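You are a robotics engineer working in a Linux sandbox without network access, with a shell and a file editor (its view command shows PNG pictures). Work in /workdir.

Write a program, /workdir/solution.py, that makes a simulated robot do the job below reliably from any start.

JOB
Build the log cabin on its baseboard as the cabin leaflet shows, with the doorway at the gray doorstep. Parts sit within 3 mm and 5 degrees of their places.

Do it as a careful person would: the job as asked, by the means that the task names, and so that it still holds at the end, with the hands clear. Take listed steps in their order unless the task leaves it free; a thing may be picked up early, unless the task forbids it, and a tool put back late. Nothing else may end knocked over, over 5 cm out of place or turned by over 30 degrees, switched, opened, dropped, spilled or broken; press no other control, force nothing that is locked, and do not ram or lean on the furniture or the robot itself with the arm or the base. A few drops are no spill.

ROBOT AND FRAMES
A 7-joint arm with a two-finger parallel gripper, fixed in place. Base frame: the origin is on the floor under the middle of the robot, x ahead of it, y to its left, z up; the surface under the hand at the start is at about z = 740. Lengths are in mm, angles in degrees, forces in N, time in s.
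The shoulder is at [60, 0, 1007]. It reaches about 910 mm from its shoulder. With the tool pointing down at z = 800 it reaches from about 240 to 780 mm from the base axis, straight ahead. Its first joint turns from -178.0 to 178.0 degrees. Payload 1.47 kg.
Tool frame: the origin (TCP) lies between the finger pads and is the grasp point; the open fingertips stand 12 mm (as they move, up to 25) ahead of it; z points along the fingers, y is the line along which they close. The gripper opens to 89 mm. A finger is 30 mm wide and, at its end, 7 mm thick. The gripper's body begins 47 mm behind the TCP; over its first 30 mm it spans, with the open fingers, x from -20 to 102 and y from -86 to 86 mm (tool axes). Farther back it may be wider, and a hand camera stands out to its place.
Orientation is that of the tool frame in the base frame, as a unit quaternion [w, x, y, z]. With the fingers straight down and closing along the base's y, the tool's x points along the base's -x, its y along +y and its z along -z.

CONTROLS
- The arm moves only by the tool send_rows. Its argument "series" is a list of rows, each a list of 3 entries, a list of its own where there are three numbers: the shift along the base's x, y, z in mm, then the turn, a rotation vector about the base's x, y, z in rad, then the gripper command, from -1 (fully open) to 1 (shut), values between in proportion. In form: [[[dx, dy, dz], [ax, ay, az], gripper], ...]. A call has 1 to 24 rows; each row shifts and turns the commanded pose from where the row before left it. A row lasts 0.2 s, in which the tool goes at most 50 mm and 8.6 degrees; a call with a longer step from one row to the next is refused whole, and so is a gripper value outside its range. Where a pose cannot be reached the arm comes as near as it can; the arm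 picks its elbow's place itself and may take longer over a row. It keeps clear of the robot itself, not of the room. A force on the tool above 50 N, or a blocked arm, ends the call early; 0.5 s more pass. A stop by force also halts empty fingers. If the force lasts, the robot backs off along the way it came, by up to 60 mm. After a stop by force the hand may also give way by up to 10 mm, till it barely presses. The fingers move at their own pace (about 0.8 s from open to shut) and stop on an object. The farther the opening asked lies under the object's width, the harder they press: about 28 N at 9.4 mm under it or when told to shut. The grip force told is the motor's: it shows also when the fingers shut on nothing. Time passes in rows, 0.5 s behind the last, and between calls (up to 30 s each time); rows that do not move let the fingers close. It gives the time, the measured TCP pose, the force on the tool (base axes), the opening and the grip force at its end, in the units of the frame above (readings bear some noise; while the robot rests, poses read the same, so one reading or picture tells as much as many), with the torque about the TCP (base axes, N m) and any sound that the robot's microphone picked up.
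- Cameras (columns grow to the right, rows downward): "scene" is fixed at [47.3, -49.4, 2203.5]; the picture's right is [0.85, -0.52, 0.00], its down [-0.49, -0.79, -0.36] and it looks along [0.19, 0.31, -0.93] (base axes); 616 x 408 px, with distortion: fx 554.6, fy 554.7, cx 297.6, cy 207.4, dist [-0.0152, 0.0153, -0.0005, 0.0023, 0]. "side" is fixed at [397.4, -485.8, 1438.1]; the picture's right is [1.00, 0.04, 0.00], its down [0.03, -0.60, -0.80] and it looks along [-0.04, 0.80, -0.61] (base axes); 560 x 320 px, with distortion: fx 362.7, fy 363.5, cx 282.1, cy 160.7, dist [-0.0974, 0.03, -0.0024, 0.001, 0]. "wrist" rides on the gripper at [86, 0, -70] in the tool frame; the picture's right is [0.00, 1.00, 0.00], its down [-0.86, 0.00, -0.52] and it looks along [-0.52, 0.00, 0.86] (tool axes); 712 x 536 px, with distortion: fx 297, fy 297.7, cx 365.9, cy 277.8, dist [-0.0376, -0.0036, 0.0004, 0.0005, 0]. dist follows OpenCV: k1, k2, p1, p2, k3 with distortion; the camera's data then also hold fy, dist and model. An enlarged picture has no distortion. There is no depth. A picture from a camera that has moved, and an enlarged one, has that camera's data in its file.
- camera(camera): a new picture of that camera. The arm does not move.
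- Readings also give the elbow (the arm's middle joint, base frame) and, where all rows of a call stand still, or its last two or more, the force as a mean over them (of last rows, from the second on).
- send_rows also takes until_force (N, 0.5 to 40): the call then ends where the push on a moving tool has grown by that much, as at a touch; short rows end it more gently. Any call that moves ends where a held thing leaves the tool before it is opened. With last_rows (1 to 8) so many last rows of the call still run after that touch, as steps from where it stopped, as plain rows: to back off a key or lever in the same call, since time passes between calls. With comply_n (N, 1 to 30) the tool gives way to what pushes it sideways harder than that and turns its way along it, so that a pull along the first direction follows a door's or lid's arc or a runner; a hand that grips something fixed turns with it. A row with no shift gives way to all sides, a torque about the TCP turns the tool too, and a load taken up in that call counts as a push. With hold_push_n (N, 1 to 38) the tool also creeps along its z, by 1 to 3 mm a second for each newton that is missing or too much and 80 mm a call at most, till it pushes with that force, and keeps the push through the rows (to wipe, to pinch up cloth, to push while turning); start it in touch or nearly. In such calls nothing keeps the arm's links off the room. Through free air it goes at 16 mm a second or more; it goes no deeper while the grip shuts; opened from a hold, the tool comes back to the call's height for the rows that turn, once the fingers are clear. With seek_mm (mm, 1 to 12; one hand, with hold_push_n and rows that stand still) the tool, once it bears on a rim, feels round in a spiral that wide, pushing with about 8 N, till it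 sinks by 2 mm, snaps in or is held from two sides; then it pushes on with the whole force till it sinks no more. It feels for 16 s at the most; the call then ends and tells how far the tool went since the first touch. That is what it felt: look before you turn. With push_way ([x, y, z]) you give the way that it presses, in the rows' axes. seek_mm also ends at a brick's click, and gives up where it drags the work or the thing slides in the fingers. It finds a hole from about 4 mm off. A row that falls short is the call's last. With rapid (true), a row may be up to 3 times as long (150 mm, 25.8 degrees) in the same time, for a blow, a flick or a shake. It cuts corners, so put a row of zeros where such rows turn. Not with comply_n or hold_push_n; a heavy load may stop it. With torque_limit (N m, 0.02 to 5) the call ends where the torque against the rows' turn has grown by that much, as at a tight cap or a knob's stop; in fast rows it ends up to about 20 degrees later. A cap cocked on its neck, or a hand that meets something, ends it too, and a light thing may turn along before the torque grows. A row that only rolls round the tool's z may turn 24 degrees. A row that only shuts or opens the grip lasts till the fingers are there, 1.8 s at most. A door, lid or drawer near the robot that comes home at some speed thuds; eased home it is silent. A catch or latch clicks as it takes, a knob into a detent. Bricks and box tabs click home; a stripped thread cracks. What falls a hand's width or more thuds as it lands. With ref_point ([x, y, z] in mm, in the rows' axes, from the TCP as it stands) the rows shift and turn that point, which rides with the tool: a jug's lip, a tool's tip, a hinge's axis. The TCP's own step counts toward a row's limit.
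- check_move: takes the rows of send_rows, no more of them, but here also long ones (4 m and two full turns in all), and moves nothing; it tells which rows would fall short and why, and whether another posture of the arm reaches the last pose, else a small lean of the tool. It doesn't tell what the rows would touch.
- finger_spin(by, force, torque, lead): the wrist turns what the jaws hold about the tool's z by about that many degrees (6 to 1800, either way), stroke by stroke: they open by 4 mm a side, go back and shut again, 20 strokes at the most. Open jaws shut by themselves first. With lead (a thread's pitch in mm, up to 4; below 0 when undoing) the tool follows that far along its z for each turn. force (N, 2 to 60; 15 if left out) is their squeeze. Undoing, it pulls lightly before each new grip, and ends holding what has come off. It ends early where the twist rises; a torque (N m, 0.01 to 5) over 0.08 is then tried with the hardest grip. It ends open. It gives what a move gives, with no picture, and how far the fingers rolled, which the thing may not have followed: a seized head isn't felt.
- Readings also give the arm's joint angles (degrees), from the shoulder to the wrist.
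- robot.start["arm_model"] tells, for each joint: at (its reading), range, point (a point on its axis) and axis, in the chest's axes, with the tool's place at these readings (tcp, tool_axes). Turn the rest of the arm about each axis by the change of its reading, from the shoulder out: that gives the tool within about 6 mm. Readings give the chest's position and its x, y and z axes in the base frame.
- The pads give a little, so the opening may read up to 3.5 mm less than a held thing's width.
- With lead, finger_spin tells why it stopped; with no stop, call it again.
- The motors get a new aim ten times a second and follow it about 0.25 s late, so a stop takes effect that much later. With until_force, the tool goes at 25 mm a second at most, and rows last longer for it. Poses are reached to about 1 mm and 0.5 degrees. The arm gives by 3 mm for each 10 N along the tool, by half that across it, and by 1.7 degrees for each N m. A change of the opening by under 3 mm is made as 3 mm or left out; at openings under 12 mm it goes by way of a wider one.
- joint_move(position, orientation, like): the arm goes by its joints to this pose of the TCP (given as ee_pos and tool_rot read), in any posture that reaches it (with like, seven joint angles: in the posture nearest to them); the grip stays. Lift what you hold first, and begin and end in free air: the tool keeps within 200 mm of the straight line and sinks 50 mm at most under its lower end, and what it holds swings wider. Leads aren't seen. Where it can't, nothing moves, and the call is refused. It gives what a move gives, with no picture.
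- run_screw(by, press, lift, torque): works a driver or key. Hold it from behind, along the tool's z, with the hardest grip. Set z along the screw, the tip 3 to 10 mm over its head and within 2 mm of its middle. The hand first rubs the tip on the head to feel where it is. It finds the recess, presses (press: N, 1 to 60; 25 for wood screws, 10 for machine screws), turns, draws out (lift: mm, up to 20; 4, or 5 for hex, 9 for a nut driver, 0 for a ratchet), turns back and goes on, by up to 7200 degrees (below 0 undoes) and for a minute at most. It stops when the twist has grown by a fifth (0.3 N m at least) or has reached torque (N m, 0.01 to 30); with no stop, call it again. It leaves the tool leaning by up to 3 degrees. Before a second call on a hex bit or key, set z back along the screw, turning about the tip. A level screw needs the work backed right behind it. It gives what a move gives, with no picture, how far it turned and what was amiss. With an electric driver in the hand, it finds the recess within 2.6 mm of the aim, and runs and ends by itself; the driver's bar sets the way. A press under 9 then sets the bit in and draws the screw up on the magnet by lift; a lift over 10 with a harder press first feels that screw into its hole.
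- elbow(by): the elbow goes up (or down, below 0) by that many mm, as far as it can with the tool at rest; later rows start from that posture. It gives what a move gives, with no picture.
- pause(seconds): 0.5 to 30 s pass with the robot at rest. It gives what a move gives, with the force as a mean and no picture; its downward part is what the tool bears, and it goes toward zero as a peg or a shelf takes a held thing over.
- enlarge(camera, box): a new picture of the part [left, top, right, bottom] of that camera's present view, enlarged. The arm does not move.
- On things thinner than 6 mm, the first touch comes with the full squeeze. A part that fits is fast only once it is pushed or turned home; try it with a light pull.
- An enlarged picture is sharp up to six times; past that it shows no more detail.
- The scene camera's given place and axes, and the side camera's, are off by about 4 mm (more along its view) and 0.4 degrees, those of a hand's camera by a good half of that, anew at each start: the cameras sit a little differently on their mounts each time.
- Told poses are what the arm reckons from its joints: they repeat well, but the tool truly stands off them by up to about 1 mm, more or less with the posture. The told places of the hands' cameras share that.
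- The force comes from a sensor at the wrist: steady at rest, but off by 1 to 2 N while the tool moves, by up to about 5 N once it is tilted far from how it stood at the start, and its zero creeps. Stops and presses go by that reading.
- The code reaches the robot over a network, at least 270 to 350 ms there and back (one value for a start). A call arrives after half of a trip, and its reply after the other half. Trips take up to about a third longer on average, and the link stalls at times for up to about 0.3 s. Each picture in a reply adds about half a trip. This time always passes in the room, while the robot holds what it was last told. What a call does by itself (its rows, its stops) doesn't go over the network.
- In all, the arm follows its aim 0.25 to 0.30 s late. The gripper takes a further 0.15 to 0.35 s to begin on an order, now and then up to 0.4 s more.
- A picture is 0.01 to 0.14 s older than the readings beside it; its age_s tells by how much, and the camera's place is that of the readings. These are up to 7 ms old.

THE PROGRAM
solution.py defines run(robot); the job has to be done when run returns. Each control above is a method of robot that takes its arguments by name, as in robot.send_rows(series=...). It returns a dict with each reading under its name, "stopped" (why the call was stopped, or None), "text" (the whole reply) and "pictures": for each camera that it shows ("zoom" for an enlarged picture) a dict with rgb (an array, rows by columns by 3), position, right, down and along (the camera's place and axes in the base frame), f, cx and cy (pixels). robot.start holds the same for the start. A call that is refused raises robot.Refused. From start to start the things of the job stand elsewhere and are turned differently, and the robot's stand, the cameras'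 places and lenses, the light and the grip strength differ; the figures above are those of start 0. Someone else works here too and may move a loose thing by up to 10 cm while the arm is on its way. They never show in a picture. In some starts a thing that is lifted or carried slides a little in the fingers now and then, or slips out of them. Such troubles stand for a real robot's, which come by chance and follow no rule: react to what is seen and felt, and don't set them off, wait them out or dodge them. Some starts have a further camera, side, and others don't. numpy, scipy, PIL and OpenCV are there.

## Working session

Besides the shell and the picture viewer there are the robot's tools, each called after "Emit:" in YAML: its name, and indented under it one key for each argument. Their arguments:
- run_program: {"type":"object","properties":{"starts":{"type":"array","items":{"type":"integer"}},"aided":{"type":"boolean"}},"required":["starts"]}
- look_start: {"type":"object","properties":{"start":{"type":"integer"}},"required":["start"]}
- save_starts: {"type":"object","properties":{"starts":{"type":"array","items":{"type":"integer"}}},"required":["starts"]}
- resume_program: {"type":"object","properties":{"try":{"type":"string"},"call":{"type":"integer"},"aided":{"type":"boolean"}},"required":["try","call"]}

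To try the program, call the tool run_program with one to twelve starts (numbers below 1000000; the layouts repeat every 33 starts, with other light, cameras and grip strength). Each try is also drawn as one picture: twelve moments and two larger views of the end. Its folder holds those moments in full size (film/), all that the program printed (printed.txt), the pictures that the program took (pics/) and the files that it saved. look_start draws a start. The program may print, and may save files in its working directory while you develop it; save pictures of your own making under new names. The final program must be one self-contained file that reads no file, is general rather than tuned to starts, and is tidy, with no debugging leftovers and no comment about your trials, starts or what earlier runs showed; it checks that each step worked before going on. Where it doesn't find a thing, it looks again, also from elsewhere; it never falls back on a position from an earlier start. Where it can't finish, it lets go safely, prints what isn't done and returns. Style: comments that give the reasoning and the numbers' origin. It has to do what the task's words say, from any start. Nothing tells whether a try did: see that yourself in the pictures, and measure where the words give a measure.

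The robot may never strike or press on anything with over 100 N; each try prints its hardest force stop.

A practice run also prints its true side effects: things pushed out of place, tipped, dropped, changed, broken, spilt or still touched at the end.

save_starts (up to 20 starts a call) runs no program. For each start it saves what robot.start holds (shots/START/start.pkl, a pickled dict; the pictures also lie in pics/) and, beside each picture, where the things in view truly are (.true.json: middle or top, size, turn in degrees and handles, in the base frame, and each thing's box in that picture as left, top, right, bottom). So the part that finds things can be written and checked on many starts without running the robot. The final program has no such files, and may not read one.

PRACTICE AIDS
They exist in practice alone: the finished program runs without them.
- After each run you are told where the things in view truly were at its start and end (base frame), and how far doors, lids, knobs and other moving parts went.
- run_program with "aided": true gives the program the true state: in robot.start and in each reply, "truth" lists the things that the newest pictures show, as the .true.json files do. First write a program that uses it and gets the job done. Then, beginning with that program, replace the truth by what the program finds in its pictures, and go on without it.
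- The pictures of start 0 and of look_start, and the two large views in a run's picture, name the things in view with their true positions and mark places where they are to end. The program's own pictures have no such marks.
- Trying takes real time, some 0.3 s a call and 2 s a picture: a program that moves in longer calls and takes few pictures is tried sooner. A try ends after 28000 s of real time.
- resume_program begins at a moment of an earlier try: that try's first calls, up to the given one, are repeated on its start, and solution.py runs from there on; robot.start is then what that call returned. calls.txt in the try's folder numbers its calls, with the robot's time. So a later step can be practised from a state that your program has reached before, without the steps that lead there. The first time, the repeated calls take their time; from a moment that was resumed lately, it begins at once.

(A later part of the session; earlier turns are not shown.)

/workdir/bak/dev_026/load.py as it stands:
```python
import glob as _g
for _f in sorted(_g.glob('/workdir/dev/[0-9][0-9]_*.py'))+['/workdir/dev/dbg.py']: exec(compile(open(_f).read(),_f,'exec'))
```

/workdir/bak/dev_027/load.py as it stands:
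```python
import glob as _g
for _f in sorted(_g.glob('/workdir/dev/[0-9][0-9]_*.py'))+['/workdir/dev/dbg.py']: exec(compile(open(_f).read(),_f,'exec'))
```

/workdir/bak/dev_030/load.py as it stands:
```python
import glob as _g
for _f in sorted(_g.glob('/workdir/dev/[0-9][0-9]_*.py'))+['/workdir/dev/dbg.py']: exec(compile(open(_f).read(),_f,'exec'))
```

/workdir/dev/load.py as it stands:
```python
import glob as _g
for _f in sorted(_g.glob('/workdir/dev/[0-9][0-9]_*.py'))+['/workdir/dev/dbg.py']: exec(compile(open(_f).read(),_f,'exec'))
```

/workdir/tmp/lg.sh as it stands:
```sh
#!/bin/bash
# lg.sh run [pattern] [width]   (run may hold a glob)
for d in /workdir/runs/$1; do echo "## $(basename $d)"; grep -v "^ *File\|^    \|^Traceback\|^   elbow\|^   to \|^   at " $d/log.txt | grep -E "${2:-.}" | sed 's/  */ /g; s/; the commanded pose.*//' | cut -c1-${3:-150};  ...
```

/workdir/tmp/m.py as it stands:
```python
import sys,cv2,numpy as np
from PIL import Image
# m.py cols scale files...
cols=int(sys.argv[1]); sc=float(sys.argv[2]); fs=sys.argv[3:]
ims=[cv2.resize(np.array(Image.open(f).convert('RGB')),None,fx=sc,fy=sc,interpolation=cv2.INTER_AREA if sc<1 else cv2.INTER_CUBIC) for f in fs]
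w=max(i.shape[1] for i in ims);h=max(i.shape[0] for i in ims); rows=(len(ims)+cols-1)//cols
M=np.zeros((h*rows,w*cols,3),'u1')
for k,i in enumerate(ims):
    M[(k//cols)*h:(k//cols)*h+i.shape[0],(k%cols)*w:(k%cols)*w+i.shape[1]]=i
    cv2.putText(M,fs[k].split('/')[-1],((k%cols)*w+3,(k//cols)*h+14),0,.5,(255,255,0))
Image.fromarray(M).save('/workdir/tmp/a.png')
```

Emit:
run_program:
  starts: [1,17,24]

```text
start 1: the program ran to its end; ended at 2594 s after 1527 calls; force stops 0; side effects: none; picture: runs/031_start1/film.png
truly, at the start (base frame, mm): cabin baseboard middle [410.0, 372.0, 755.0], turned -43.0 degrees; end wall log middle [-14.0, 467.0, 747.0], turned -50.0 degrees; end wall log middle [137.0, 392.0, 759.0], turned 127.0 degrees; doorway log middle [329.0, 482.0, 747.0], turned -130.0 degrees; doorway log middle [322.0, 563.0, 759.0], turned 48.0 degrees; long wall log middle [133.0, 577.0, 759.0], turned -42.0 degrees; end wall log middle [49.0, 532.0, 759.0], turned -42.0 degrees; end wall log middle [158.0, 435.0, 759.0], turned -42.0 degrees; doorway log middle [566.0, -98.0, 750.0], turned -37.0 degrees; doorway log middle [738.0, 26.0, 747.0], turned 65.0 degrees; long wall log middle [163.0, 611.0, 759.0], turned -42.0 degrees; end wall log middle [79.0, 566.0, 759.0], turned -42.0 degrees; end wall log middle [188.0, 469.0, 759.0], turned -42.0 degrees; long wall log middle [193.0, 645.0, 759.0], turned -42.0 degrees; long wall log middle [251.0, 718.0, 747.0], turned -40.0 degrees; cabin gable middle [619.0, 227.0, 775.0], turned -44.0 degrees
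truly, at the end (base frame, mm): cabin baseboard middle [410.0, 372.0, 755.0], turned -43.0 degrees; end wall log middle [471.0, 327.0, 810.0], turned -132.0 degrees; end wall log middle [359.0, 430.0, 771.0], turned 47.0 degrees; doorway log middle [347.0, 391.0, 800.0], turned -43.0 degrees; doorway log middle [431.0, 312.0, 780.0], turned 137.0 degrees; long wall log middle [441.0, 407.0, 780.0], turned 137.0 degrees; end wall log middle [470.0, 328.0, 790.0], turned -132.0 degrees; end wall log middle [471.0, 327.0, 771.0], turned -133.0 degrees; doorway log middle [347.0, 390.0, 780.0], turned -43.0 degrees; doorway log middle [431.0, 312.0, 800.0], turned 138.0 degrees; long wall log middle [441.0, 407.0, 800.0], turned 137.0 degrees; end wall log middle [359.0, 431.0, 810.0], turned -132.0 degrees; end wall log middle [359.0, 432.0, 790.0], turned -133.0 degrees; long wall log middle [440.0, 407.0, 819.0], turned 137.0 degrees; long wall log middle [748.0, 65.0, 747.0], turned -134.0 degrees; cabin gable middle [619.0, 227.0, 775.0], turned -44.0 degrees
With 17 parts to go: chaos drop.
With 15 parts to go: chaos drop.
With 13 parts to go: chaos drop.
With 13 parts to go: the arm fell short.
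With 12 parts to go: the doorway log isn't where it was seen.
With 8 parts to go: chaos drop.
With 8 parts to go: the long log isn't where it was seen.
With 7 parts to go: the long log slipped out.
With 7 parts to go: the long log isn't where it was seen.
With 7 parts to go: the long log can't be gripped.
With 7 parts to go: the long log can't be gripped.
With 7 parts to go: the long log can't be gripped.
With 7 parts to go: the long log can't be gripped.
With 7 parts to go: the long log can't be gripped.
With 7 parts to go: the long log can't be gripped.
With 7 parts to go: the long log can't be gripped.
With 7 parts to go: the long log can't be gripped.
Not done: front long log of course 6, left gable of course 7, right gable of course 7, lower back roof slat, lower front roof slat, upper back roof slat, upper front roof slat.

start 17: the program ran to its end; ended at 3127 s after 1828 calls; force stops 0; side effects: none; picture: runs/031_start17/film.png
truly, at the start (base frame, mm): cabin baseboard middle [424.0, 373.0, 755.0], turned -54.0 degrees; end wall log middle [3.0, 512.0, 747.0], turned -44.0 degrees; end wall log middle [134.0, 431.0, 759.0], turned -81.0 degrees; doorway log middle [283.0, 516.0, 759.0], turned 45.0 degrees; doorway log middle [354.0, 587.0, 759.0], turned 45.0 degrees; long wall log middle [166.0, 612.0, 759.0], turned -45.0 degrees; end wall log middle [4.0, 618.0, 757.0], turned 150.0 degrees; end wall log middle [182.0, 468.0, 759.0], turned -45.0 degrees; doorway log middle [625.0, -46.0, 759.0], turned 170.0 degrees; doorway log middle [777.0, 101.0, 759.0], turned 43.0 degrees; long wall log middle [198.0, 643.0, 759.0], turned -45.0 degrees; end wall log middle [111.0, 603.0, 759.0], turned -45.0 degrees; end wall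 log middle [214.0, 500.0, 759.0], turned -45.0 degrees; long wall log middle [230.0, 675.0, 759.0], turned -45.0 degrees; long wall log middle [262.0, 707.0, 759.0], turned -45.0 degrees; cabin gable middle [670.0, 236.0, 775.0], turned -50.0 degrees
truly, at the end (base frame, mm): cabin baseboard middle [424.0, 373.0, 755.0], turned -54.0 degrees; end wall log middle [474.0, 316.0, 810.0], turned -144.0 degrees; end wall log middle [386.0, 439.0, 771.0], turned -144.0 degrees; doorway log middle [365.0, 402.0, 800.0], turned -55.0 degrees; doorway log middle [433.0, 309.0, 780.0], turned 126.0 degrees; long wall log middle [461.0, 400.0, 780.0], turned 126.0 degrees; end wall log middle [386.0, 440.0, 810.0], turned 36.0 degrees; end wall log middle [475.0, 316.0, 771.0], turned -144.0 degrees; doorway log middle [365.0, 402.0, 780.0], turned -54.0 degrees; doorway log middle [434.0, 309.0, 800.0], turned 125.0 degrees; long wall log middle [461.0, 400.0, 800.0], turned -54.0 degrees; end wall log middle [475.0, 316.0, 790.0], turned -144.0 degrees; end wall log middle [385.0, 439.0, 790.0], turned -144.0 degrees; long wall log middle [460.0, 400.0, 819.0], turned 126.0 degrees; long wall log middle [399.0, 355.0, 819.0], turned 126.0 degrees; cabin gable middle [385.0, 440.0, 845.0], turned 36.0 degrees
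With 17 parts to go: chaos drop.
With 15 parts to go: chaos drop.
With 13 parts to go: chaos drop.
With 13 parts to go: the long log isn't where it was seen.
With 13 parts to go: the long log isn't where it was seen.
With 13 parts to go: the long log isn't where it was seen.
With 8 parts to go: chaos drop.
With 5 parts to go: chaos drop.
With 5 parts to go: no gable is to be seen.
With 5 parts to go: no gable is to be seen.
With 5 parts to go: no gable is to be seen.
With 5 parts to go: no gable is to be seen.
With 5 parts to go: no gable is to be seen.
With 5 parts to go: no gable is to be seen.
With 5 parts to go: no gable is to be seen.
With 5 parts to go: no gable is to be seen.
With 5 parts to go: no gable is to be seen.
Not done: right gable of course 7, lower back roof slat, lower front roof slat, upper back roof slat, upper front roof slat.

start 24: the program ran to its end; ended at 2959 s after 1688 calls; force stops 0; side effects: none; picture: runs/031_start24/film.png
truly, at the start (base frame, mm): cabin baseboard middle [402.0, 109.0, 755.0], turned -89.0 degrees; end wall log middle [270.0, 470.0, 759.0], turned -102.0 degrees; end wall log middle [241.0, 333.0, 759.0], turned 84.0 degrees; doorway log middle [415.0, 315.0, 759.0], turned 0.0 degrees; doorway log middle [514.0, 292.0, 759.0], turned 53.0 degrees; long wall log middle [400.0, 465.0, 759.0], turned -90.0 degrees; end wall log middle [310.0, 498.0, 759.0], turned -90.0 degrees; end wall log middle [310.0, 352.0, 759.0], turned -90.0 degrees; doorway log middle [245.0, -355.0, 747.0], turned 137.0 degrees; doorway log middle [402.0, -293.0, 759.0], turned 0.0 degrees; long wall log middle [445.0, 465.0, 759.0], turned -90.0 degrees; end wall log middle [355.0, 498.0, 759.0], turned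 -90.0 degrees; end wall log middle [355.0, 352.0, 759.0], turned -90.0 degrees; long wall log middle [490.0, 465.0, 759.0], turned -90.0 degrees; long wall log middle [519.0, 471.0, 759.0], turned -90.0 degrees; cabin gable middle [505.0, -111.0, 775.0], turned 81.0 degrees
truly, at the end (base frame, mm): cabin baseboard middle [402.0, 109.0, 755.0], turned -89.0 degrees; end wall log middle [411.0, 33.0, 790.0], turned -179.0 degrees; end wall log middle [409.0, 185.0, 771.0], turned 1.0 degrees; doorway log middle [371.0, 166.0, 780.0], turned -88.0 degrees; doorway log middle [372.0, 51.0, 780.0], turned 91.0 degrees; long wall log middle [447.0, 110.0, 780.0], turned 91.0 degrees; end wall log middle [409.0, 186.0, 810.0], turned -179.0 degrees; end wall log middle [411.0, 33.0, 771.0], turned -179.0 degrees; doorway log middle [373.0, 51.0, 800.0], turned 92.0 degrees; doorway log middle [371.0, 167.0, 800.0], turned -89.0 degrees; long wall log middle [371.0, 109.0, 819.0], turned 91.0 degrees; end wall log middle [412.0, 34.0, 810.0], turned -179.0 degrees; end wall log middle [408.0, 185.0, 790.0], turned -179.0 degrees; long wall log middle [448.0, 110.0, 800.0], turned 91.0 degrees; long wall log middle [448.0, 110.0, 819.0], turned -89.0 degrees; cabin gable middle [409.0, 185.0, 845.0], turned -179.0 degrees
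With 17 parts to go: chaos drop.
With 15 parts to go: chaos drop.
With 13 parts to go: chaos drop.
With 8 parts to go: chaos drop.
With 5 parts to go: chaos drop.
With 5 parts to go: no gable is to be seen.
With 5 parts to go: no gable is to be seen.
With 5 parts to go: no gable is to be seen.
With 5 parts to go: no gable is to be seen.
With 5 parts to go: no gable is to be seen.
With 5 parts to go: no gable is to be seen.
With 5 parts to go: no gable is to be seen.
With 5 parts to go: no gable is to be seen.
With 5 parts to go: no gable is to be seen.
Not done: right gable of course 7, lower back roof slat, lower front roof slat, upper back roof slat, upper front roof slat.
```

```bash
cd /workdir && tmp/lg.sh "031_start*" "DROP|TROUBLE|stock|unwind|short|SLIP|shove|PRINT" 210
```

```text
## 031_start1
175 DROP left doorway log of course 2 [ 34.8 26.3 104.6]
TROUBLE With 17 parts to go: chaos drop.
180 stock: missing {'door': 1} surplus {}
214 stock done: missing {} surplus {} ['door [444.3 364.8 771.7] yaw 159.9 pitch 0.0 roll 0.0 m 0.62']
357 DROP left end log of course 3 [-109.2 -0.6 91.9]
TROUBLE With 15 parts to go: chaos drop.
362 stock: missing {'end': 1} surplus {}
401 stock done: missing {} surplus {} ['end [334.4 453.4 771.7] yaw 47.3 pitch -0.0 roll -0.0 m 0.68']
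503 DROP back long log of course 4 [-15.4 -50.4 125.1]
TROUBLE With 13 parts to go: chaos drop.
508 stock: missing {'long': 1} surplus {}
 short: from [375.1 346.2 929.1 -46.5 -0.1 0.1] [50.4, 2.0, -2.7, 121.0, 0.1, 57.1, 93.9] 
 unwind 512 [19.7, 25.3, 105.8, 97.7, -24.4, 90.0, 19.7] [102.5, -3.3, 4.7, 98.8, 0.4, 84.4, -0.4] clock: 853.8
 short: from [ -78.4 440.1 1100.4 107.6 0.1 0.2] [102.5, -3.3, 4.7, 98.8, 0.4, 84.4, -0.4] 
TROUBLE With 13 parts to go: the arm fell short.
515 stock: missing {'long': 1} surplus {}
569 stock done: missing {} surplus {} ['long [367.7 349.1 794.2] yaw -55.4 pitch -13.0 roll 45.0 m 0.66']
TROUBLE With 12 parts to go: the doorway log isn't where it was seen.
858 DROP back long log of course 6 [-0.1 49.4 94.5]
TROUBLE With 8 parts to go: chaos drop.
863 stock: missing {'long': 1} surplus {}
916 stock done: missing {} surplus {} ['long [452.3 415.4 813.6] yaw -44.4 pitch 7.8 roll -1.0 m 0.47']
930 shove [528.5 339. 851.6] [451.6 417.7 851.6]
TROUBLE With 8 parts to go: the long log isn't where it was seen.
944 stock: missing {} surplus {}
 unwind 952 [-33.7, 5.6, 130.4, 99.1, -4.3, 84.3, 3.7] [89.5, -3.1, 4.3, 98.6, -0.1, 84.6, -0.1] clock: 1634.9
1000 stock done: missing {} surplus {} ['long [443.1 422.9 829.7] yaw -42.9 pitch -0.2 roll -0.9 m 0.64']
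TROUBLE With 7 parts to go: the long log slipped out.
1084 stock: missing {'long': 1} surplus {}
1117 stock done: missing {} surplus {} []
1137 shove [734.5 55.5 775.2] [720.7 41.1 775.2]
1156 shove [ 567.5 -122.4 768.3] [671.1 -13.9 768.3]
TROUBLE With 7 parts to go: the long log isn't where it was seen.
1163 stock: missing {'long': 1} surplus {}
 short: from [ 70. 323.7 1045.8 44.5 18.1 -12.1] [22.6, -76.9, 42.8, 144.0, 46.4, 82.2, 2.5] 
 unwind 1182 [89.7, -3.4, 5.8, 99.0, 0.5, 84.4, -0.4] [89.7, -3.5, 5.9, 98.9, 0.4, 84.5, -0.4] clock: 2044.2
1203 stock done: missing {} surplus {} []
TROUBLE With 7 parts to go: the long log can't be gripped.
1217 stock: missing {} surplus {}
1253 stock done: missing {} surplus {} []
TROUBLE With 7 parts to go: the long log can't be gripped.
1260 stock: missing {} surplus {}
1297 stock done: missing {} surplus {} []
TROUBLE With 7 parts to go: the long log can't be gripped.
1305 stock: missing {} surplus {}
1340 stock done: missing {} surplus {} []
TROUBLE With 7 parts to go: the long log can't be gripped.
1348 stock: missing {} surplus {}
1383 stock done: missing {} surplus {} []
TROUBLE With 7 parts to go: the long log can't be gripped.
1390 stock: missing {} surplus {}
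 short: from [ 43. 346.6 1045.4 45.9 13.9 -17.2] [65.8, -42.1, 30.1, 140.6, 2.5, 63.4, 44.7] 
 unwind 1407 [131.5, -3.9, -23.7, 99.1, -1.4, 84.3, 1.3] [115.4, -3.5, -8.3, 99.0, -0.4, 84.3, 0.6] clock: 2399.8
1429 stock done: missing {} surplus {} []
TROUBLE With 7 parts to go: the long log can't be gripped.
1437 stock: missing {} surplus {}
 unwind 1455 [3.7, 20.3, 107.5, 98.9, -19.2, 87.2, 15.6] [94.1, -3.6, 3.1, 99.1, 0.2, 84.3, -0.1] clock: 2479.3
1474 stock done: missing {} surplus {} []
TROUBLE With 7 parts to go: the long log can't be gripped.
1483 stock: missing {} surplus {}
1520 stock done: missing {} surplus {} []
TROUBLE With 7 parts to go: the long log can't be gripped.
PRINT Not done: front long log of course 6, left gable of course 7, right gable of course 7, lower back roof slat, lower front roof slat, upper back roof slat, upper front roof slat.
## 031_start17
172 DROP left doorway log of course 2 [ 49.6 34.1 104.5]
TROUBLE With 17 parts to go: chaos drop.
177 stock: missing {'door': 1} surplus {}
 unwind 195 [29.0, -7.7, 61.4, 98.9, 6.7, 84.7, -5.4] [91.8, -3.4, 3.0, 98.9, 0.2, 84.4, -0.1] clock: 336.6
233 stock done: missing {} surplus {} ['door [465. 335.5 781.9] yaw 160.3 pitch -18.5 roll 91.8 m 0.57']
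353 DROP left end log of course 3 [-108.5 -0.1 93.1]
TROUBLE With 15 parts to go: chaos drop.
358 stock: missing {'end': 1} surplus {}
391 stock done: missing {} surplus {} ['end [367.5 464.6 771.5] yaw 35.9 pitch -0.0 roll -0.0 m 0.78']
487 DROP back long log of course 4 [-13.3 -49.8 125.5]
TROUBLE With 13 parts to go: chaos drop.
492 stock: missing {'long': 1} surplus {}
543 stock done: missing {} surplus {} ['long [350.9 337.1 781.1] yaw 83.3 pitch 20.2 roll 90.6 m 0.48']
TROUBLE With 13 parts to go: the long log isn't where it was seen.
554 stock: missing {} surplus {}
609 stock done: missing {} surplus {} ['long [350.9 337.2 781.6] yaw 84.0 pitch 18.9 roll -43.0 m 0.48']
TROUBLE With 13 parts to go: the long log isn't where it was seen.
622 stock: missing {} surplus {}
680 stock done: missing {} surplus {} ['long [352.2 336.3 783.4] yaw 83.9 pitch 18.9 roll -43.5 m 0.43']
TROUBLE With 13 parts to go: the long log isn't where it was seen.
693 stock: missing {} surplus {}
745 stock done: missing {} surplus {} ['long [350.6 337. 782. ] yaw 84.0 pitch 19.0 roll -2.9 m 0.49']
956 DROP back long log of course 6 [ 0.4 47.3 92.8]
TROUBLE With 8 parts to go: chaos drop.
961 stock: missing {'long': 1} surplus {}
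1011 stock done: missing {} surplus {} ['long [471.1 405.6 825.1] yaw -55.2 pitch 0.0 roll -0.4 m 0.74']
1134 DROP right gable of course 7 [ 83.2 -0.3 100.7]
TROUBLE With 5 parts to go: chaos drop.
1139 stock: missing {'gable': 1} surplus {}
1209 stock done: missing {'gable': 1} surplus {} []
TROUBLE With 5 parts to go: no gable is to be seen.
1216 stock: missing {'gable': 1} surplus {}
1281 stock done: missing {'gable': 1} surplus {} []
TROUBLE With 5 parts to go: no gable is to be seen.
1289 stock: missing {'gable': 1} surplus {}
1360 stock done: missing {'gable': 1} surplus {} []
TROUBLE With 5 parts to go: no gable is to be seen.
1368 stock: missing {'gable': 1} surplus {}
 unwind 1430 [-31.8, 24.9, 105.8, 97.6, -24.0, 89.6, 19.4] [50.9, -3.1, 5.3, 98.5, 0.3, 84.7, -0.3] clock: 2454.3
1439 stock done: missing {'gable': 1} surplus {} []
TROUBLE With 5 parts to go: no gable is to be seen.
1446 stock: missing {'gable': 1} surplus {}
1514 stock done: missing {'gable': 1} surplus {} []
TROUBLE With 5 parts to go: no gable is to be seen.
1522 stock: missing {'gable': 1} surplus {}
1589 stock done: missing {'gable': 1} surplus {} []
TROUBLE With 5 parts to go: no gable is to be seen.
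1597 stock: missing {'gable': 1} surplus {}
 unwind 1601 [40.1, -6.8, 58.4, 98.9, 5.9, 84.4, -4.8] [98.6, -3.2, 3.9, 98.6, 0.3, 84.6, 0.0] clock: 2751.1
1667 stock done: missing {'gable': 1} surplus {} []
TROUBLE With 5 parts to go: no gable is to be seen.
1674 stock: missing {'gable': 1} surplus {}
1744 stock done: missing {'gable': 1} surplus {} []
TROUBLE With 5 parts to go: no gable is to be seen.
1751 stock: missing {'gable': 1} surplus {}
1820 stock done: missing {'gable': 1} surplus {} []
TROUBLE With 5 parts to go: no gable is to be seen.
PRINT Not done: right gable of course 7, lower back roof slat, lower front roof slat, upper back roof slat, upper front roof slat.
## 031_start24
184 DROP left doorway log of course 2 [ 49.8 33.2 105.9]
TROUBLE With 17 parts to go: chaos drop.
189 stock: missing {'door': 1} surplus {}
226 stock done: missing {} surplus {} ['door [422.7 60.8 781.7] yaw 105.3 pitch -18.5 roll 89.1 m 0.54']
343 DROP left end log of course 3 [-108.8 0.4 92.4]
TROUBLE With 15 parts to go: chaos drop.
348 stock: missing {'end': 1} surplus {}
379 stock done: missing {} surplus {} []
487 DROP back long log of course 4 [-11.3 -51.3 124.5]
TROUBLE With 13 parts to go: chaos drop.
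492 stock: missing {'long': 1} surplus {}
 short: from [ 225.8 29.7 1048. -3.4 16.9 -13.4] [-80.2, -85.5, 15.2, 150.3, 38.3, 124.6, -57.8] 
 unwind 505 [-74.2, -85.5, 37.7, 90.4, 82.4, 142.2, -53.0] [55.7, -3.2, 6.5, 98.8, 0.4, 84.5, -0.5] clock: 867.0
546 stock done: missing {} surplus {} ['long [331.1 120.5 781.4] yaw -134.4 pitch -19.6 roll 92.1 m 0.61']
 unwind 586 [-7.6, -6.0, 56.7, 98.7, 4.9, 84.7, -3.8] [46.1, -3.5, 6.1, 99.1, 0.3, 84.2, -0.1] clock: 1024.1
 unwind 626 [43.6, 17.9, -105.7, 98.1, 17.2, 87.2, -13.8] [-44.2, -3.2, -5.5, 98.6, -0.3, 84.6, 0.3] clock: 1097.6
800 DROP back long log of course 6 [-0.3 47.1 94.3]
TROUBLE With 8 parts to go: chaos drop.
805 stock: missing {'long': 1} surplus {}
857 stock done: missing {} surplus {} ['long [457.2 109.2 825.2] yaw 91.2 pitch 0.0 roll -0.0 m 0.73']
981 DROP right gable of course 7 [ 83.2 0.2 100.1]
TROUBLE With 5 parts to go: chaos drop.
986 stock: missing {'gable': 1} surplus {}
 unwind 1000 [-28.8, 19.8, 104.9, 97.6, -18.9, 87.8, 15.1] [59.4, -3.2, 3.0, 98.7, 0.2, 84.5, -0.3] clock: 1762.0
1058 stock done: missing {'gable': 1} surplus {} []
TROUBLE With 5 parts to go: no gable is to be seen.
1066 stock: missing {'gable': 1} surplus {}
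1137 stock done: missing {'gable': 1} surplus {} []
TROUBLE With 5 parts to go: no gable is to be seen.
1144 stock: missing {'gable': 1} surplus {}
1213 stock done: missing {'gable': 1} surplus {} []
TROUBLE With 5 parts to go: no gable is to be seen.
1220 stock: missing {'gable': 1} surplus {}
1294 stock done: missing {'gable': 1} surplus {} []
TROUBLE With 5 parts to go: no gable is to be seen.
1301 stock: missing {'gable': 1} surplus {}
1371 stock done: missing {'gable': 1} surplus {} []
TROUBLE With 5 parts to go: no gable is to be seen.
1379 stock: missing {'gable': 1} surplus {}
 unwind 1396 [5.8, -7.6, -61.3, 98.9, -6.5, 84.7, 5.4] [-54.3, -3.3, -5.4, 98.9, -0.4, 84.4, 0.2] clock: 2460.8
1450 stock done: missing {'gable': 1} surplus {} []
TROUBLE With 5 parts to go: no gable is to be seen.
1457 stock: missing {'gable': 1} surplus {}
1524 stock done: missing {'gable': 1} surplus {} []
TROUBLE With 5 parts to go: no gable is to be seen.
1531 stock: missing {'gable': 1} surplus {}
1603 stock done: missing {'gable': 1} surplus {} []
TROUBLE With 5 parts to go: no gable is to be seen.
1611 stock: missing {'gable': 1} surplus {}
1680 stock done: missing {'gable': 1} surplus {} []
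TROUBLE With 5 parts to go: no gable is to be seen.
PRINT Not done: right gable of course 7, lower back roof slat, lower front roof slat, upper back roof slat, upper front roof slat.
```

```bash
cd /workdir && grep -A2 "short:" runs/031_start*/log.txt | cut -c1-230; sed -n '/^1000 /,/^1217/p' runs/031_start1/log.txt | cut -c1-200 | grep -v "short\|^   to\|^   at"
```

```text
runs/031_start1/log.txt:   short: from [375.1 346.2 929.1 -46.5  -0.1   0.1] [50.4, 2.0, -2.7, 121.0, 0.1, 57.1, 93.9] 
runs/031_start1/log.txt-   to [-107.7  493.7 1045.2   45.1   16.6  -14.9] strain 0.00 
runs/031_start1/log.txt-   at [ -95.8  489.9 1043.7   42.5   16.3  -14.6] [10.6, 2.3, 106.3, 108.9, -24.9, 65.5, 83.4] [-0.4, 0.3, -0.7]
--
runs/031_start1/log.txt:   short: from [ -78.4  440.1 1100.4  107.6    0.1    0.2] [102.5, -3.3, 4.7, 98.8, 0.4, 84.4, -0.4] 
runs/031_start1/log.txt-   to [-107.7  493.7 1045.2   45.1   16.6  -14.9] strain 0.00 
runs/031_start1/log.txt-   at [ -99.8  478.4 1060.    61.9   12.1  -10.7] [154.7, -1.5, -39.2, 105.7, -17.0, 69.8, 58.5] [-0.3, 0.1, -0.7]
--
runs/031_start1/log.txt:   short: from [  70.   323.7 1045.8   44.5   18.1  -12.1] [22.6, -76.9, 42.8, 144.0, 46.4, 82.2, 2.5] 
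runs/031_start1/log.txt-   to [ -93.6  485.3 1046.1   44.5   18.1  -12.3] strain 0.00 
runs/031_start1/log.txt-   at [  21.6  372.4 1046.4   44.6   18.2  -12.4] [21.4, -73.6, 50.7, 135.8, 49.9, 80.7, 10.4] [-0.2, 0.3, 0.2]
--
runs/031_start1/log.txt:   short: from [  43.   346.6 1045.4   45.9   13.9  -17.2] [65.8, -42.1, 30.1, 140.6, 2.5, 63.4, 44.7] 
runs/031_start1/log.txt-   to [-120.6  508.3 1045.5   45.8   13.9  -17.2] strain 0.00 
runs/031_start1/log.txt-   at [ -81.8  469.4 1044.4   45.9   13.8  -17.3] [136.5, -3.0, -19.8, 110.7, -24.3, 69.2, 78.9] [-0.2, 0.3, 0.1]
--
runs/031_start24/log.txt:   short: from [ 225.8   29.7 1048.    -3.4   16.9  -13.4] [-80.2, -85.5, 15.2, 150.3, 38.3, 124.6, -57.8] 
runs/031_start24/log.txt-   to [ 199.8  304.9 1050.1   -1.7    8.5  -18.1] strain 0.79 
runs/031_start24/log.txt-   at [ 202.3  273.4 1049.4   -1.8    9.3  -17.3] [-66.3, -115.6, 16.8, 136.5, 69.0, 143.0, -9.7] [0.7, -0.5, 0.2]
1000  stock done: missing {} surplus {} ['long [443.1 422.9 829.7] yaw -42.9 pitch -0.2 roll -0.9 m 0.64']
1000 fetch back long log of course 6
1007  examine long [442.9 422.8 830. ] yaw -43.2 pitch 0.3 roll -1.1 m 0.71
1017  pick long [442.4 423.  830. ] yaw -43.0 pitch 0.3 roll -1.1 m 0.69 hold [-7.   0.  17.7] lean 1 open 26.4 -> 14.4
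1020  line_up dhold [0.95, -0.27, 0.37, -0.0, -0.43, -0.1] m 0.67 dbase [-0.05, -0.12, 0.01] m 0.64
   h 6.5 True
1027  line_up dhold [-0.04, 0.04, 0.26, 0.0, 0.1, 0.0] m 0.68 dbase [-0.93, -0.05, 0.0] m 0.40
   h 5.4 True
1034  line_up dhold [-0.03, 0.02, 0.23, -0.0, 0.01, -0.0] m 0.69 dbase [-0.29, 0.13, -0.0] m 0.43
   h 5.0 True
1042  line_up dhold [0.14, 0.03, 0.14, 0.0, 0.04, -0.01] m 0.67 dbase [0.18, -0.1, -0.1] m 0.52
   h 1.7 True
1055 == back long log of course 6 off 0.40 [-1.2  0.3 -0.  -0.1  0.2  0. ] m 0.77 t 1807
1055 fetch front long log of course 6
1062 == back long log of course 6 off 0.40 [-1.1  0.3  0.  -0.   0.1  0.1] m 0.77 t 1817
1062 fetch front long log of course 6
1069  examine long [250.3 719.3 748. ] yaw 140.4 pitch 0.0 roll 90.0 m 0.67
1079  pick long [250.2 719.5 748. ] yaw 140.3 pitch 0.0 roll 90.0 m 0.76 hold [10.8 -0.  27.1] lean 15 open 25.5 -> 19.6
TROUBLE With 7 parts to go: the long log slipped out.
1084  stock: missing {'long': 1} surplus {}
1117  stock done: missing {} surplus {} []
1117 fetch front long log of course 6
1123 == back long log of course 6 off 0.44 [-1.1  0.5  0.6  0.   0.2  0. ] m 0.78 t 1917
1123 fetch front long log of course 6
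1129  examine long [659.9 -22.6 751. ] yaw 46.3 pitch -0.1 roll -44.7 m 0.72
1137  shove [734.5  55.5 775.2] [720.7  41.1 775.2]
1137 fetch front long log of course 6
1146  examine long [647.6 -38.4 751.4] yaw 46.3 pitch -0.1 roll -45.3 m 0.56
1156  shove [ 567.5 -122.4  768.3] [671.1 -13.9 768.3]
1156 fetch front long log of course 6
TROUBLE With 7 parts to go: the long log isn't where it was seen.
1163  stock: missing {'long': 1} surplus {}
   unwind 1182 [89.7, -3.4, 5.8, 99.0, 0.5, 84.4, -0.4] [89.7, -3.5, 5.9, 98.9, 0.4, 84.5, -0.4] clock: 2044.2
ee_pos: [13.2, 456.9, 1100.6]
tool_rot: [-0.00
1203  stock done: missing {} surplus {} []
1203 fetch front long log of course 6
1209 == back long log of course 6 off 0.36 [-1.   0.3  0.2 -0.1  0.2  0. ] m 0.78 t 2089
1209 fetch front long log of course 6
1216  examine long [748.1  66.5 748. ] yaw 46.4 pitch -0.0 roll 90.0 m 0.65
TROUBLE With 7 parts to go: the long log can't be gripped.
1217  stock: missing {} surplus {}
```

```bash
cd /workdir && cat tmp/p.py; grep -n enlarge runs/031_start17/calls.txt | awk '{print $2}' FS=: | awk '$1>1170 && $1<1212 {printf "%s ",$1}'; echo; grep enlarge runs/031_start24/calls.txt | awk '$1>1020 && $1<1060 {printf "%s ",$1}'; echo; grep enlarge runs/031_start1/calls.txt | awk '$1>1110 && $1<1220 {printf "%s ",$1}'
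```

```text
# p.py run cols scale call-numbers -> tmp/a.png
import sys,subprocess
exec(open('/workdir/dev/load.py').read())
subprocess.run(['python3','/workdir/tmp/m.py',sys.argv[2],sys.argv[3]]+[picfile(sys.argv[1],int(n)) for n in sys.argv[4:]])
1172 1176 1179 1183 1187 1190 1194 1198 1202 1206 1209 
1023 1026 1030 1033 1036 1039 1043 1047 1051 1055 1058 
1111 1114 1117 1120 1123 1126 1129 1141 1146 1159 1162 1166 1170 1174 1178 1186 1189 1192 1195 1199 1203 1206 1209 1212 1216 
```

```bash
cd /workdir && python3 tmp/p.py 031_start17 3 0.6 1176 1179 1187 1194 1202 1209 && cp tmp/a.png tmp/b.png && python3 tmp/p.py 031_start24 3 0.6 1026 1030 1039 1043 1051 1058 && cp tmp/a.png tmp/c.png && python3 tmp/p.py 031_start1 3 0.6 1126 1129 1141 1146 1212 1216
```

```text
(no output)
```

View /workdir/tmp/b.png

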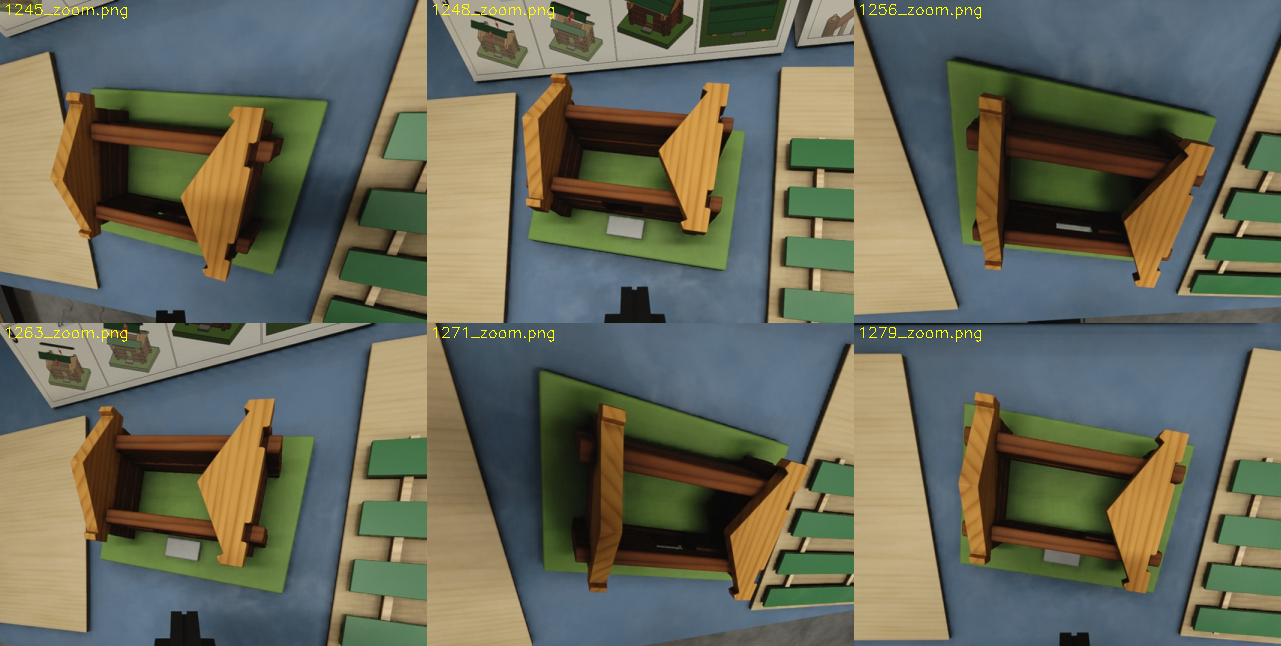

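View /workdir/tmp/c.png

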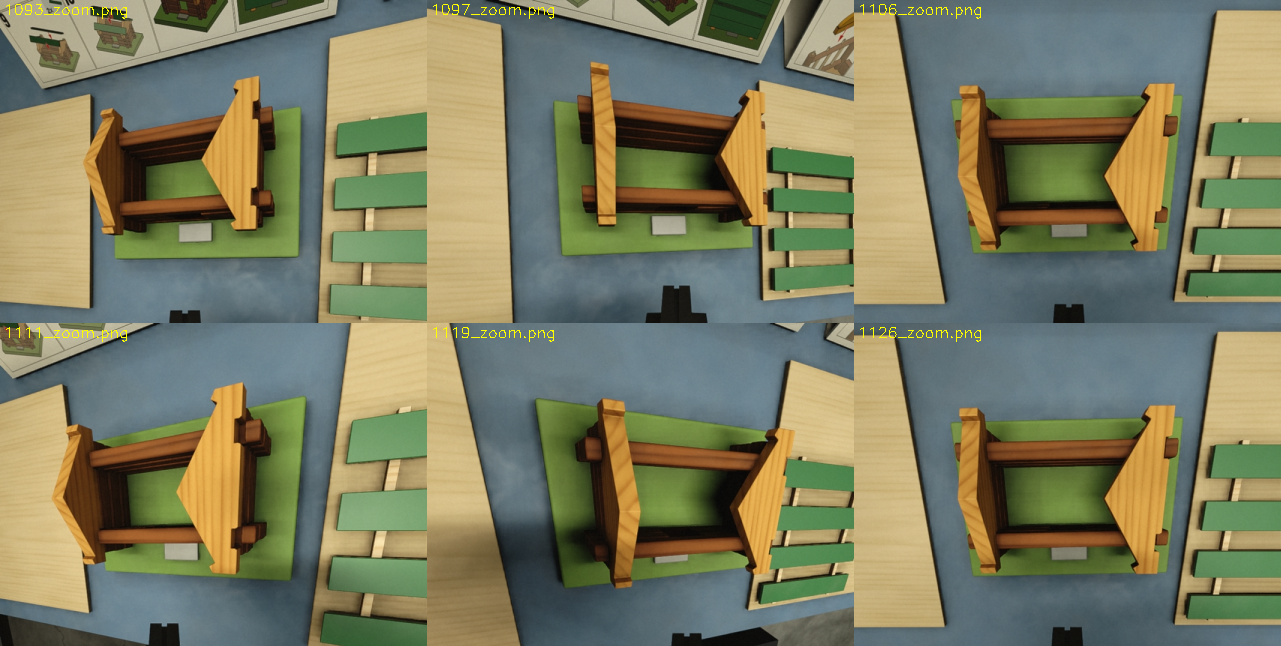

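View /workdir/tmp/a.png

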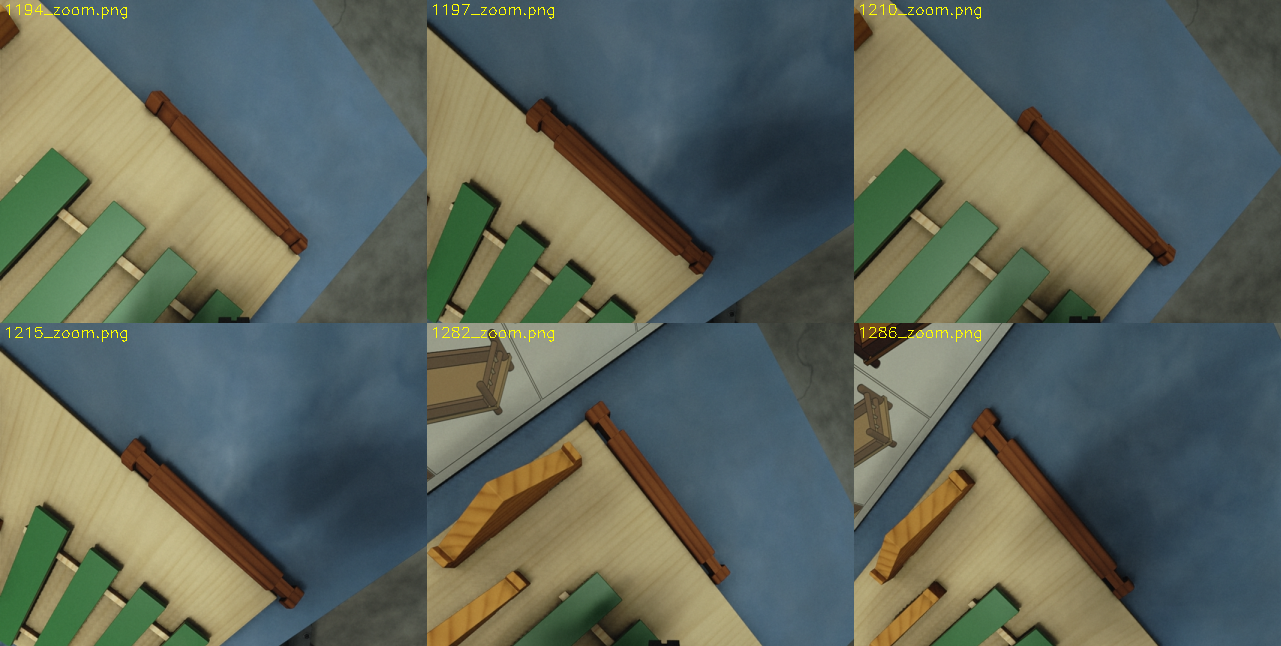

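```bash
cd /workdir && python3 tmp/t32.py 031_start17 1139; python3 tmp/t32.py 031_start24 986; sed -n '/^ *1079 /,/^ *1086 /p' runs/031_start1/calls.txt; sed -n '/^543 /,/^790 /p' runs/031_start17/log.txt | cut -c1-170 | head -30
```

```text
Counter({'gable': 1}) Counter() 20
seeds 3588 max 12.0
gable [453.5 333.9 819.2] yaw -25.5 pitch -85.7 roll 122.6 m 0.00
14 gable [453.5 332.7 810.7] yaw -27.9 pitch -85.3 roll 120.1 m 0.10 -> gable [453.9 333.1 810.8] yaw -8.8 pitch -85.0 roll 136.3 m 0.11
Counter({'gable': 1})
Counter({'gable': 1}) Counter() 20
seeds 3280 max 12.0
gable [403.8  60.  823.4] yaw -162.1 pitch -80.9 roll 19.4 m 0.00
14 gable [403.9  57.7 825.4] yaw -154.3 pitch -80.7 roll 27.0 m 0.11 -> gable [403.2  57.7 825.1] yaw -156.7 pitch -80.0 roll 24.1 m 0.10
Counter({'gable': 1})
1079 1844.1 s send_rows
1080 1850.0 s send_rows
1081 1852.2 s send_rows
1082 1854.0 s send_rows
1083 1855.3 s pause
1084 1858.1 s send_rows
1085 1860.3 s send_rows
1086 1861.6 s pause
543  stock done: missing {} surplus {} ['long [350.9 337.1 781.1] yaw 83.3 pitch 20.2 roll 90.6 m 0.48']
543 fetch back long log of course 4
549  examine long [349.7 338.8 778.1] yaw 84.1 pitch 19.0 roll 90.7 m 0.49
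TROUBLE With 13 parts to go: the long log isn't where it was seen.
554  stock: missing {} surplus {}
609  stock done: missing {} surplus {} ['long [350.9 337.2 781.6] yaw 84.0 pitch 18.9 roll -43.0 m 0.48']
609 fetch back long log of course 4
616  examine long [350.6 337.8 779.6] yaw 83.9 pitch 18.6 roll -42.8 m 0.45
TROUBLE With 13 parts to go: the long log isn't where it was seen.
622  stock: missing {} surplus {}
680  stock done: missing {} surplus {} ['long [352.2 336.3 783.4] yaw 83.9 pitch 18.9 roll -43.5 m 0.43']
680 fetch back long log of course 4
687  examine long [350.7 337.7 779.8] yaw 83.9 pitch 18.7 roll -43.4 m 0.47
TROUBLE With 13 parts to go: the long log isn't where it was seen.
693  stock: missing {} surplus {}
745  stock done: missing {} surplus {} ['long [350.6 337.  782. ] yaw 84.0 pitch 19.0 roll -2.9 m 0.49']
745 fetch back long log of course 4
752  examine long [350.2 337.3 780.6] yaw 84.0 pitch 18.8 roll -3.1 m 0.42
762  pick long [349.6 337.7 780.6] yaw 83.9 pitch 18.8 roll -3.1 m 0.60 hold [-7.   0.  17.7] lean 19 open 34.4 -> 14.4
767  line_up dhold [0.35, 0.23, -1.28, 0.0, 0.74, -0.02] m 0.69 dbase [0.11, -0.3, 0.0] m 0.76
   h 0.3 True
779 == back long log of course 4 off 0.21 [-0.4  0.2  0.4 -0.5  0.   0.2] m 0.79 t 1336
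779 fetch left doorway log of course 4
785 == back long log of course 4 off 0.16 [-0.3  0.2  0.3 -0.6  0.   0.2] m 0.79 t 1344
785 fetch left doorway log of course 4
791  examine door [233.9 394.2 750.3] yaw -135.7 pitch -0.0 roll -0.0 m 0.71
800  pick door [233.6 394.3 750.3] yaw -135.7 pitch -0.0 roll -0.0 m 0.58 hold [13.  -0.  25.7] lean 0 open 26.4 -> 14.4
803  line_up dhold [-0.97, 0.22, -0.42, -0.0, 0.44, 0.01] m 0.66 dbase [-0.44, 0.17, -0.07] m 0.78
   h -0.1 True
815 == left doorway log of course 4 off 0.44 [0.7 1.1 0.1 0.1 0.2 0.1] m 0.73 t 1398
```

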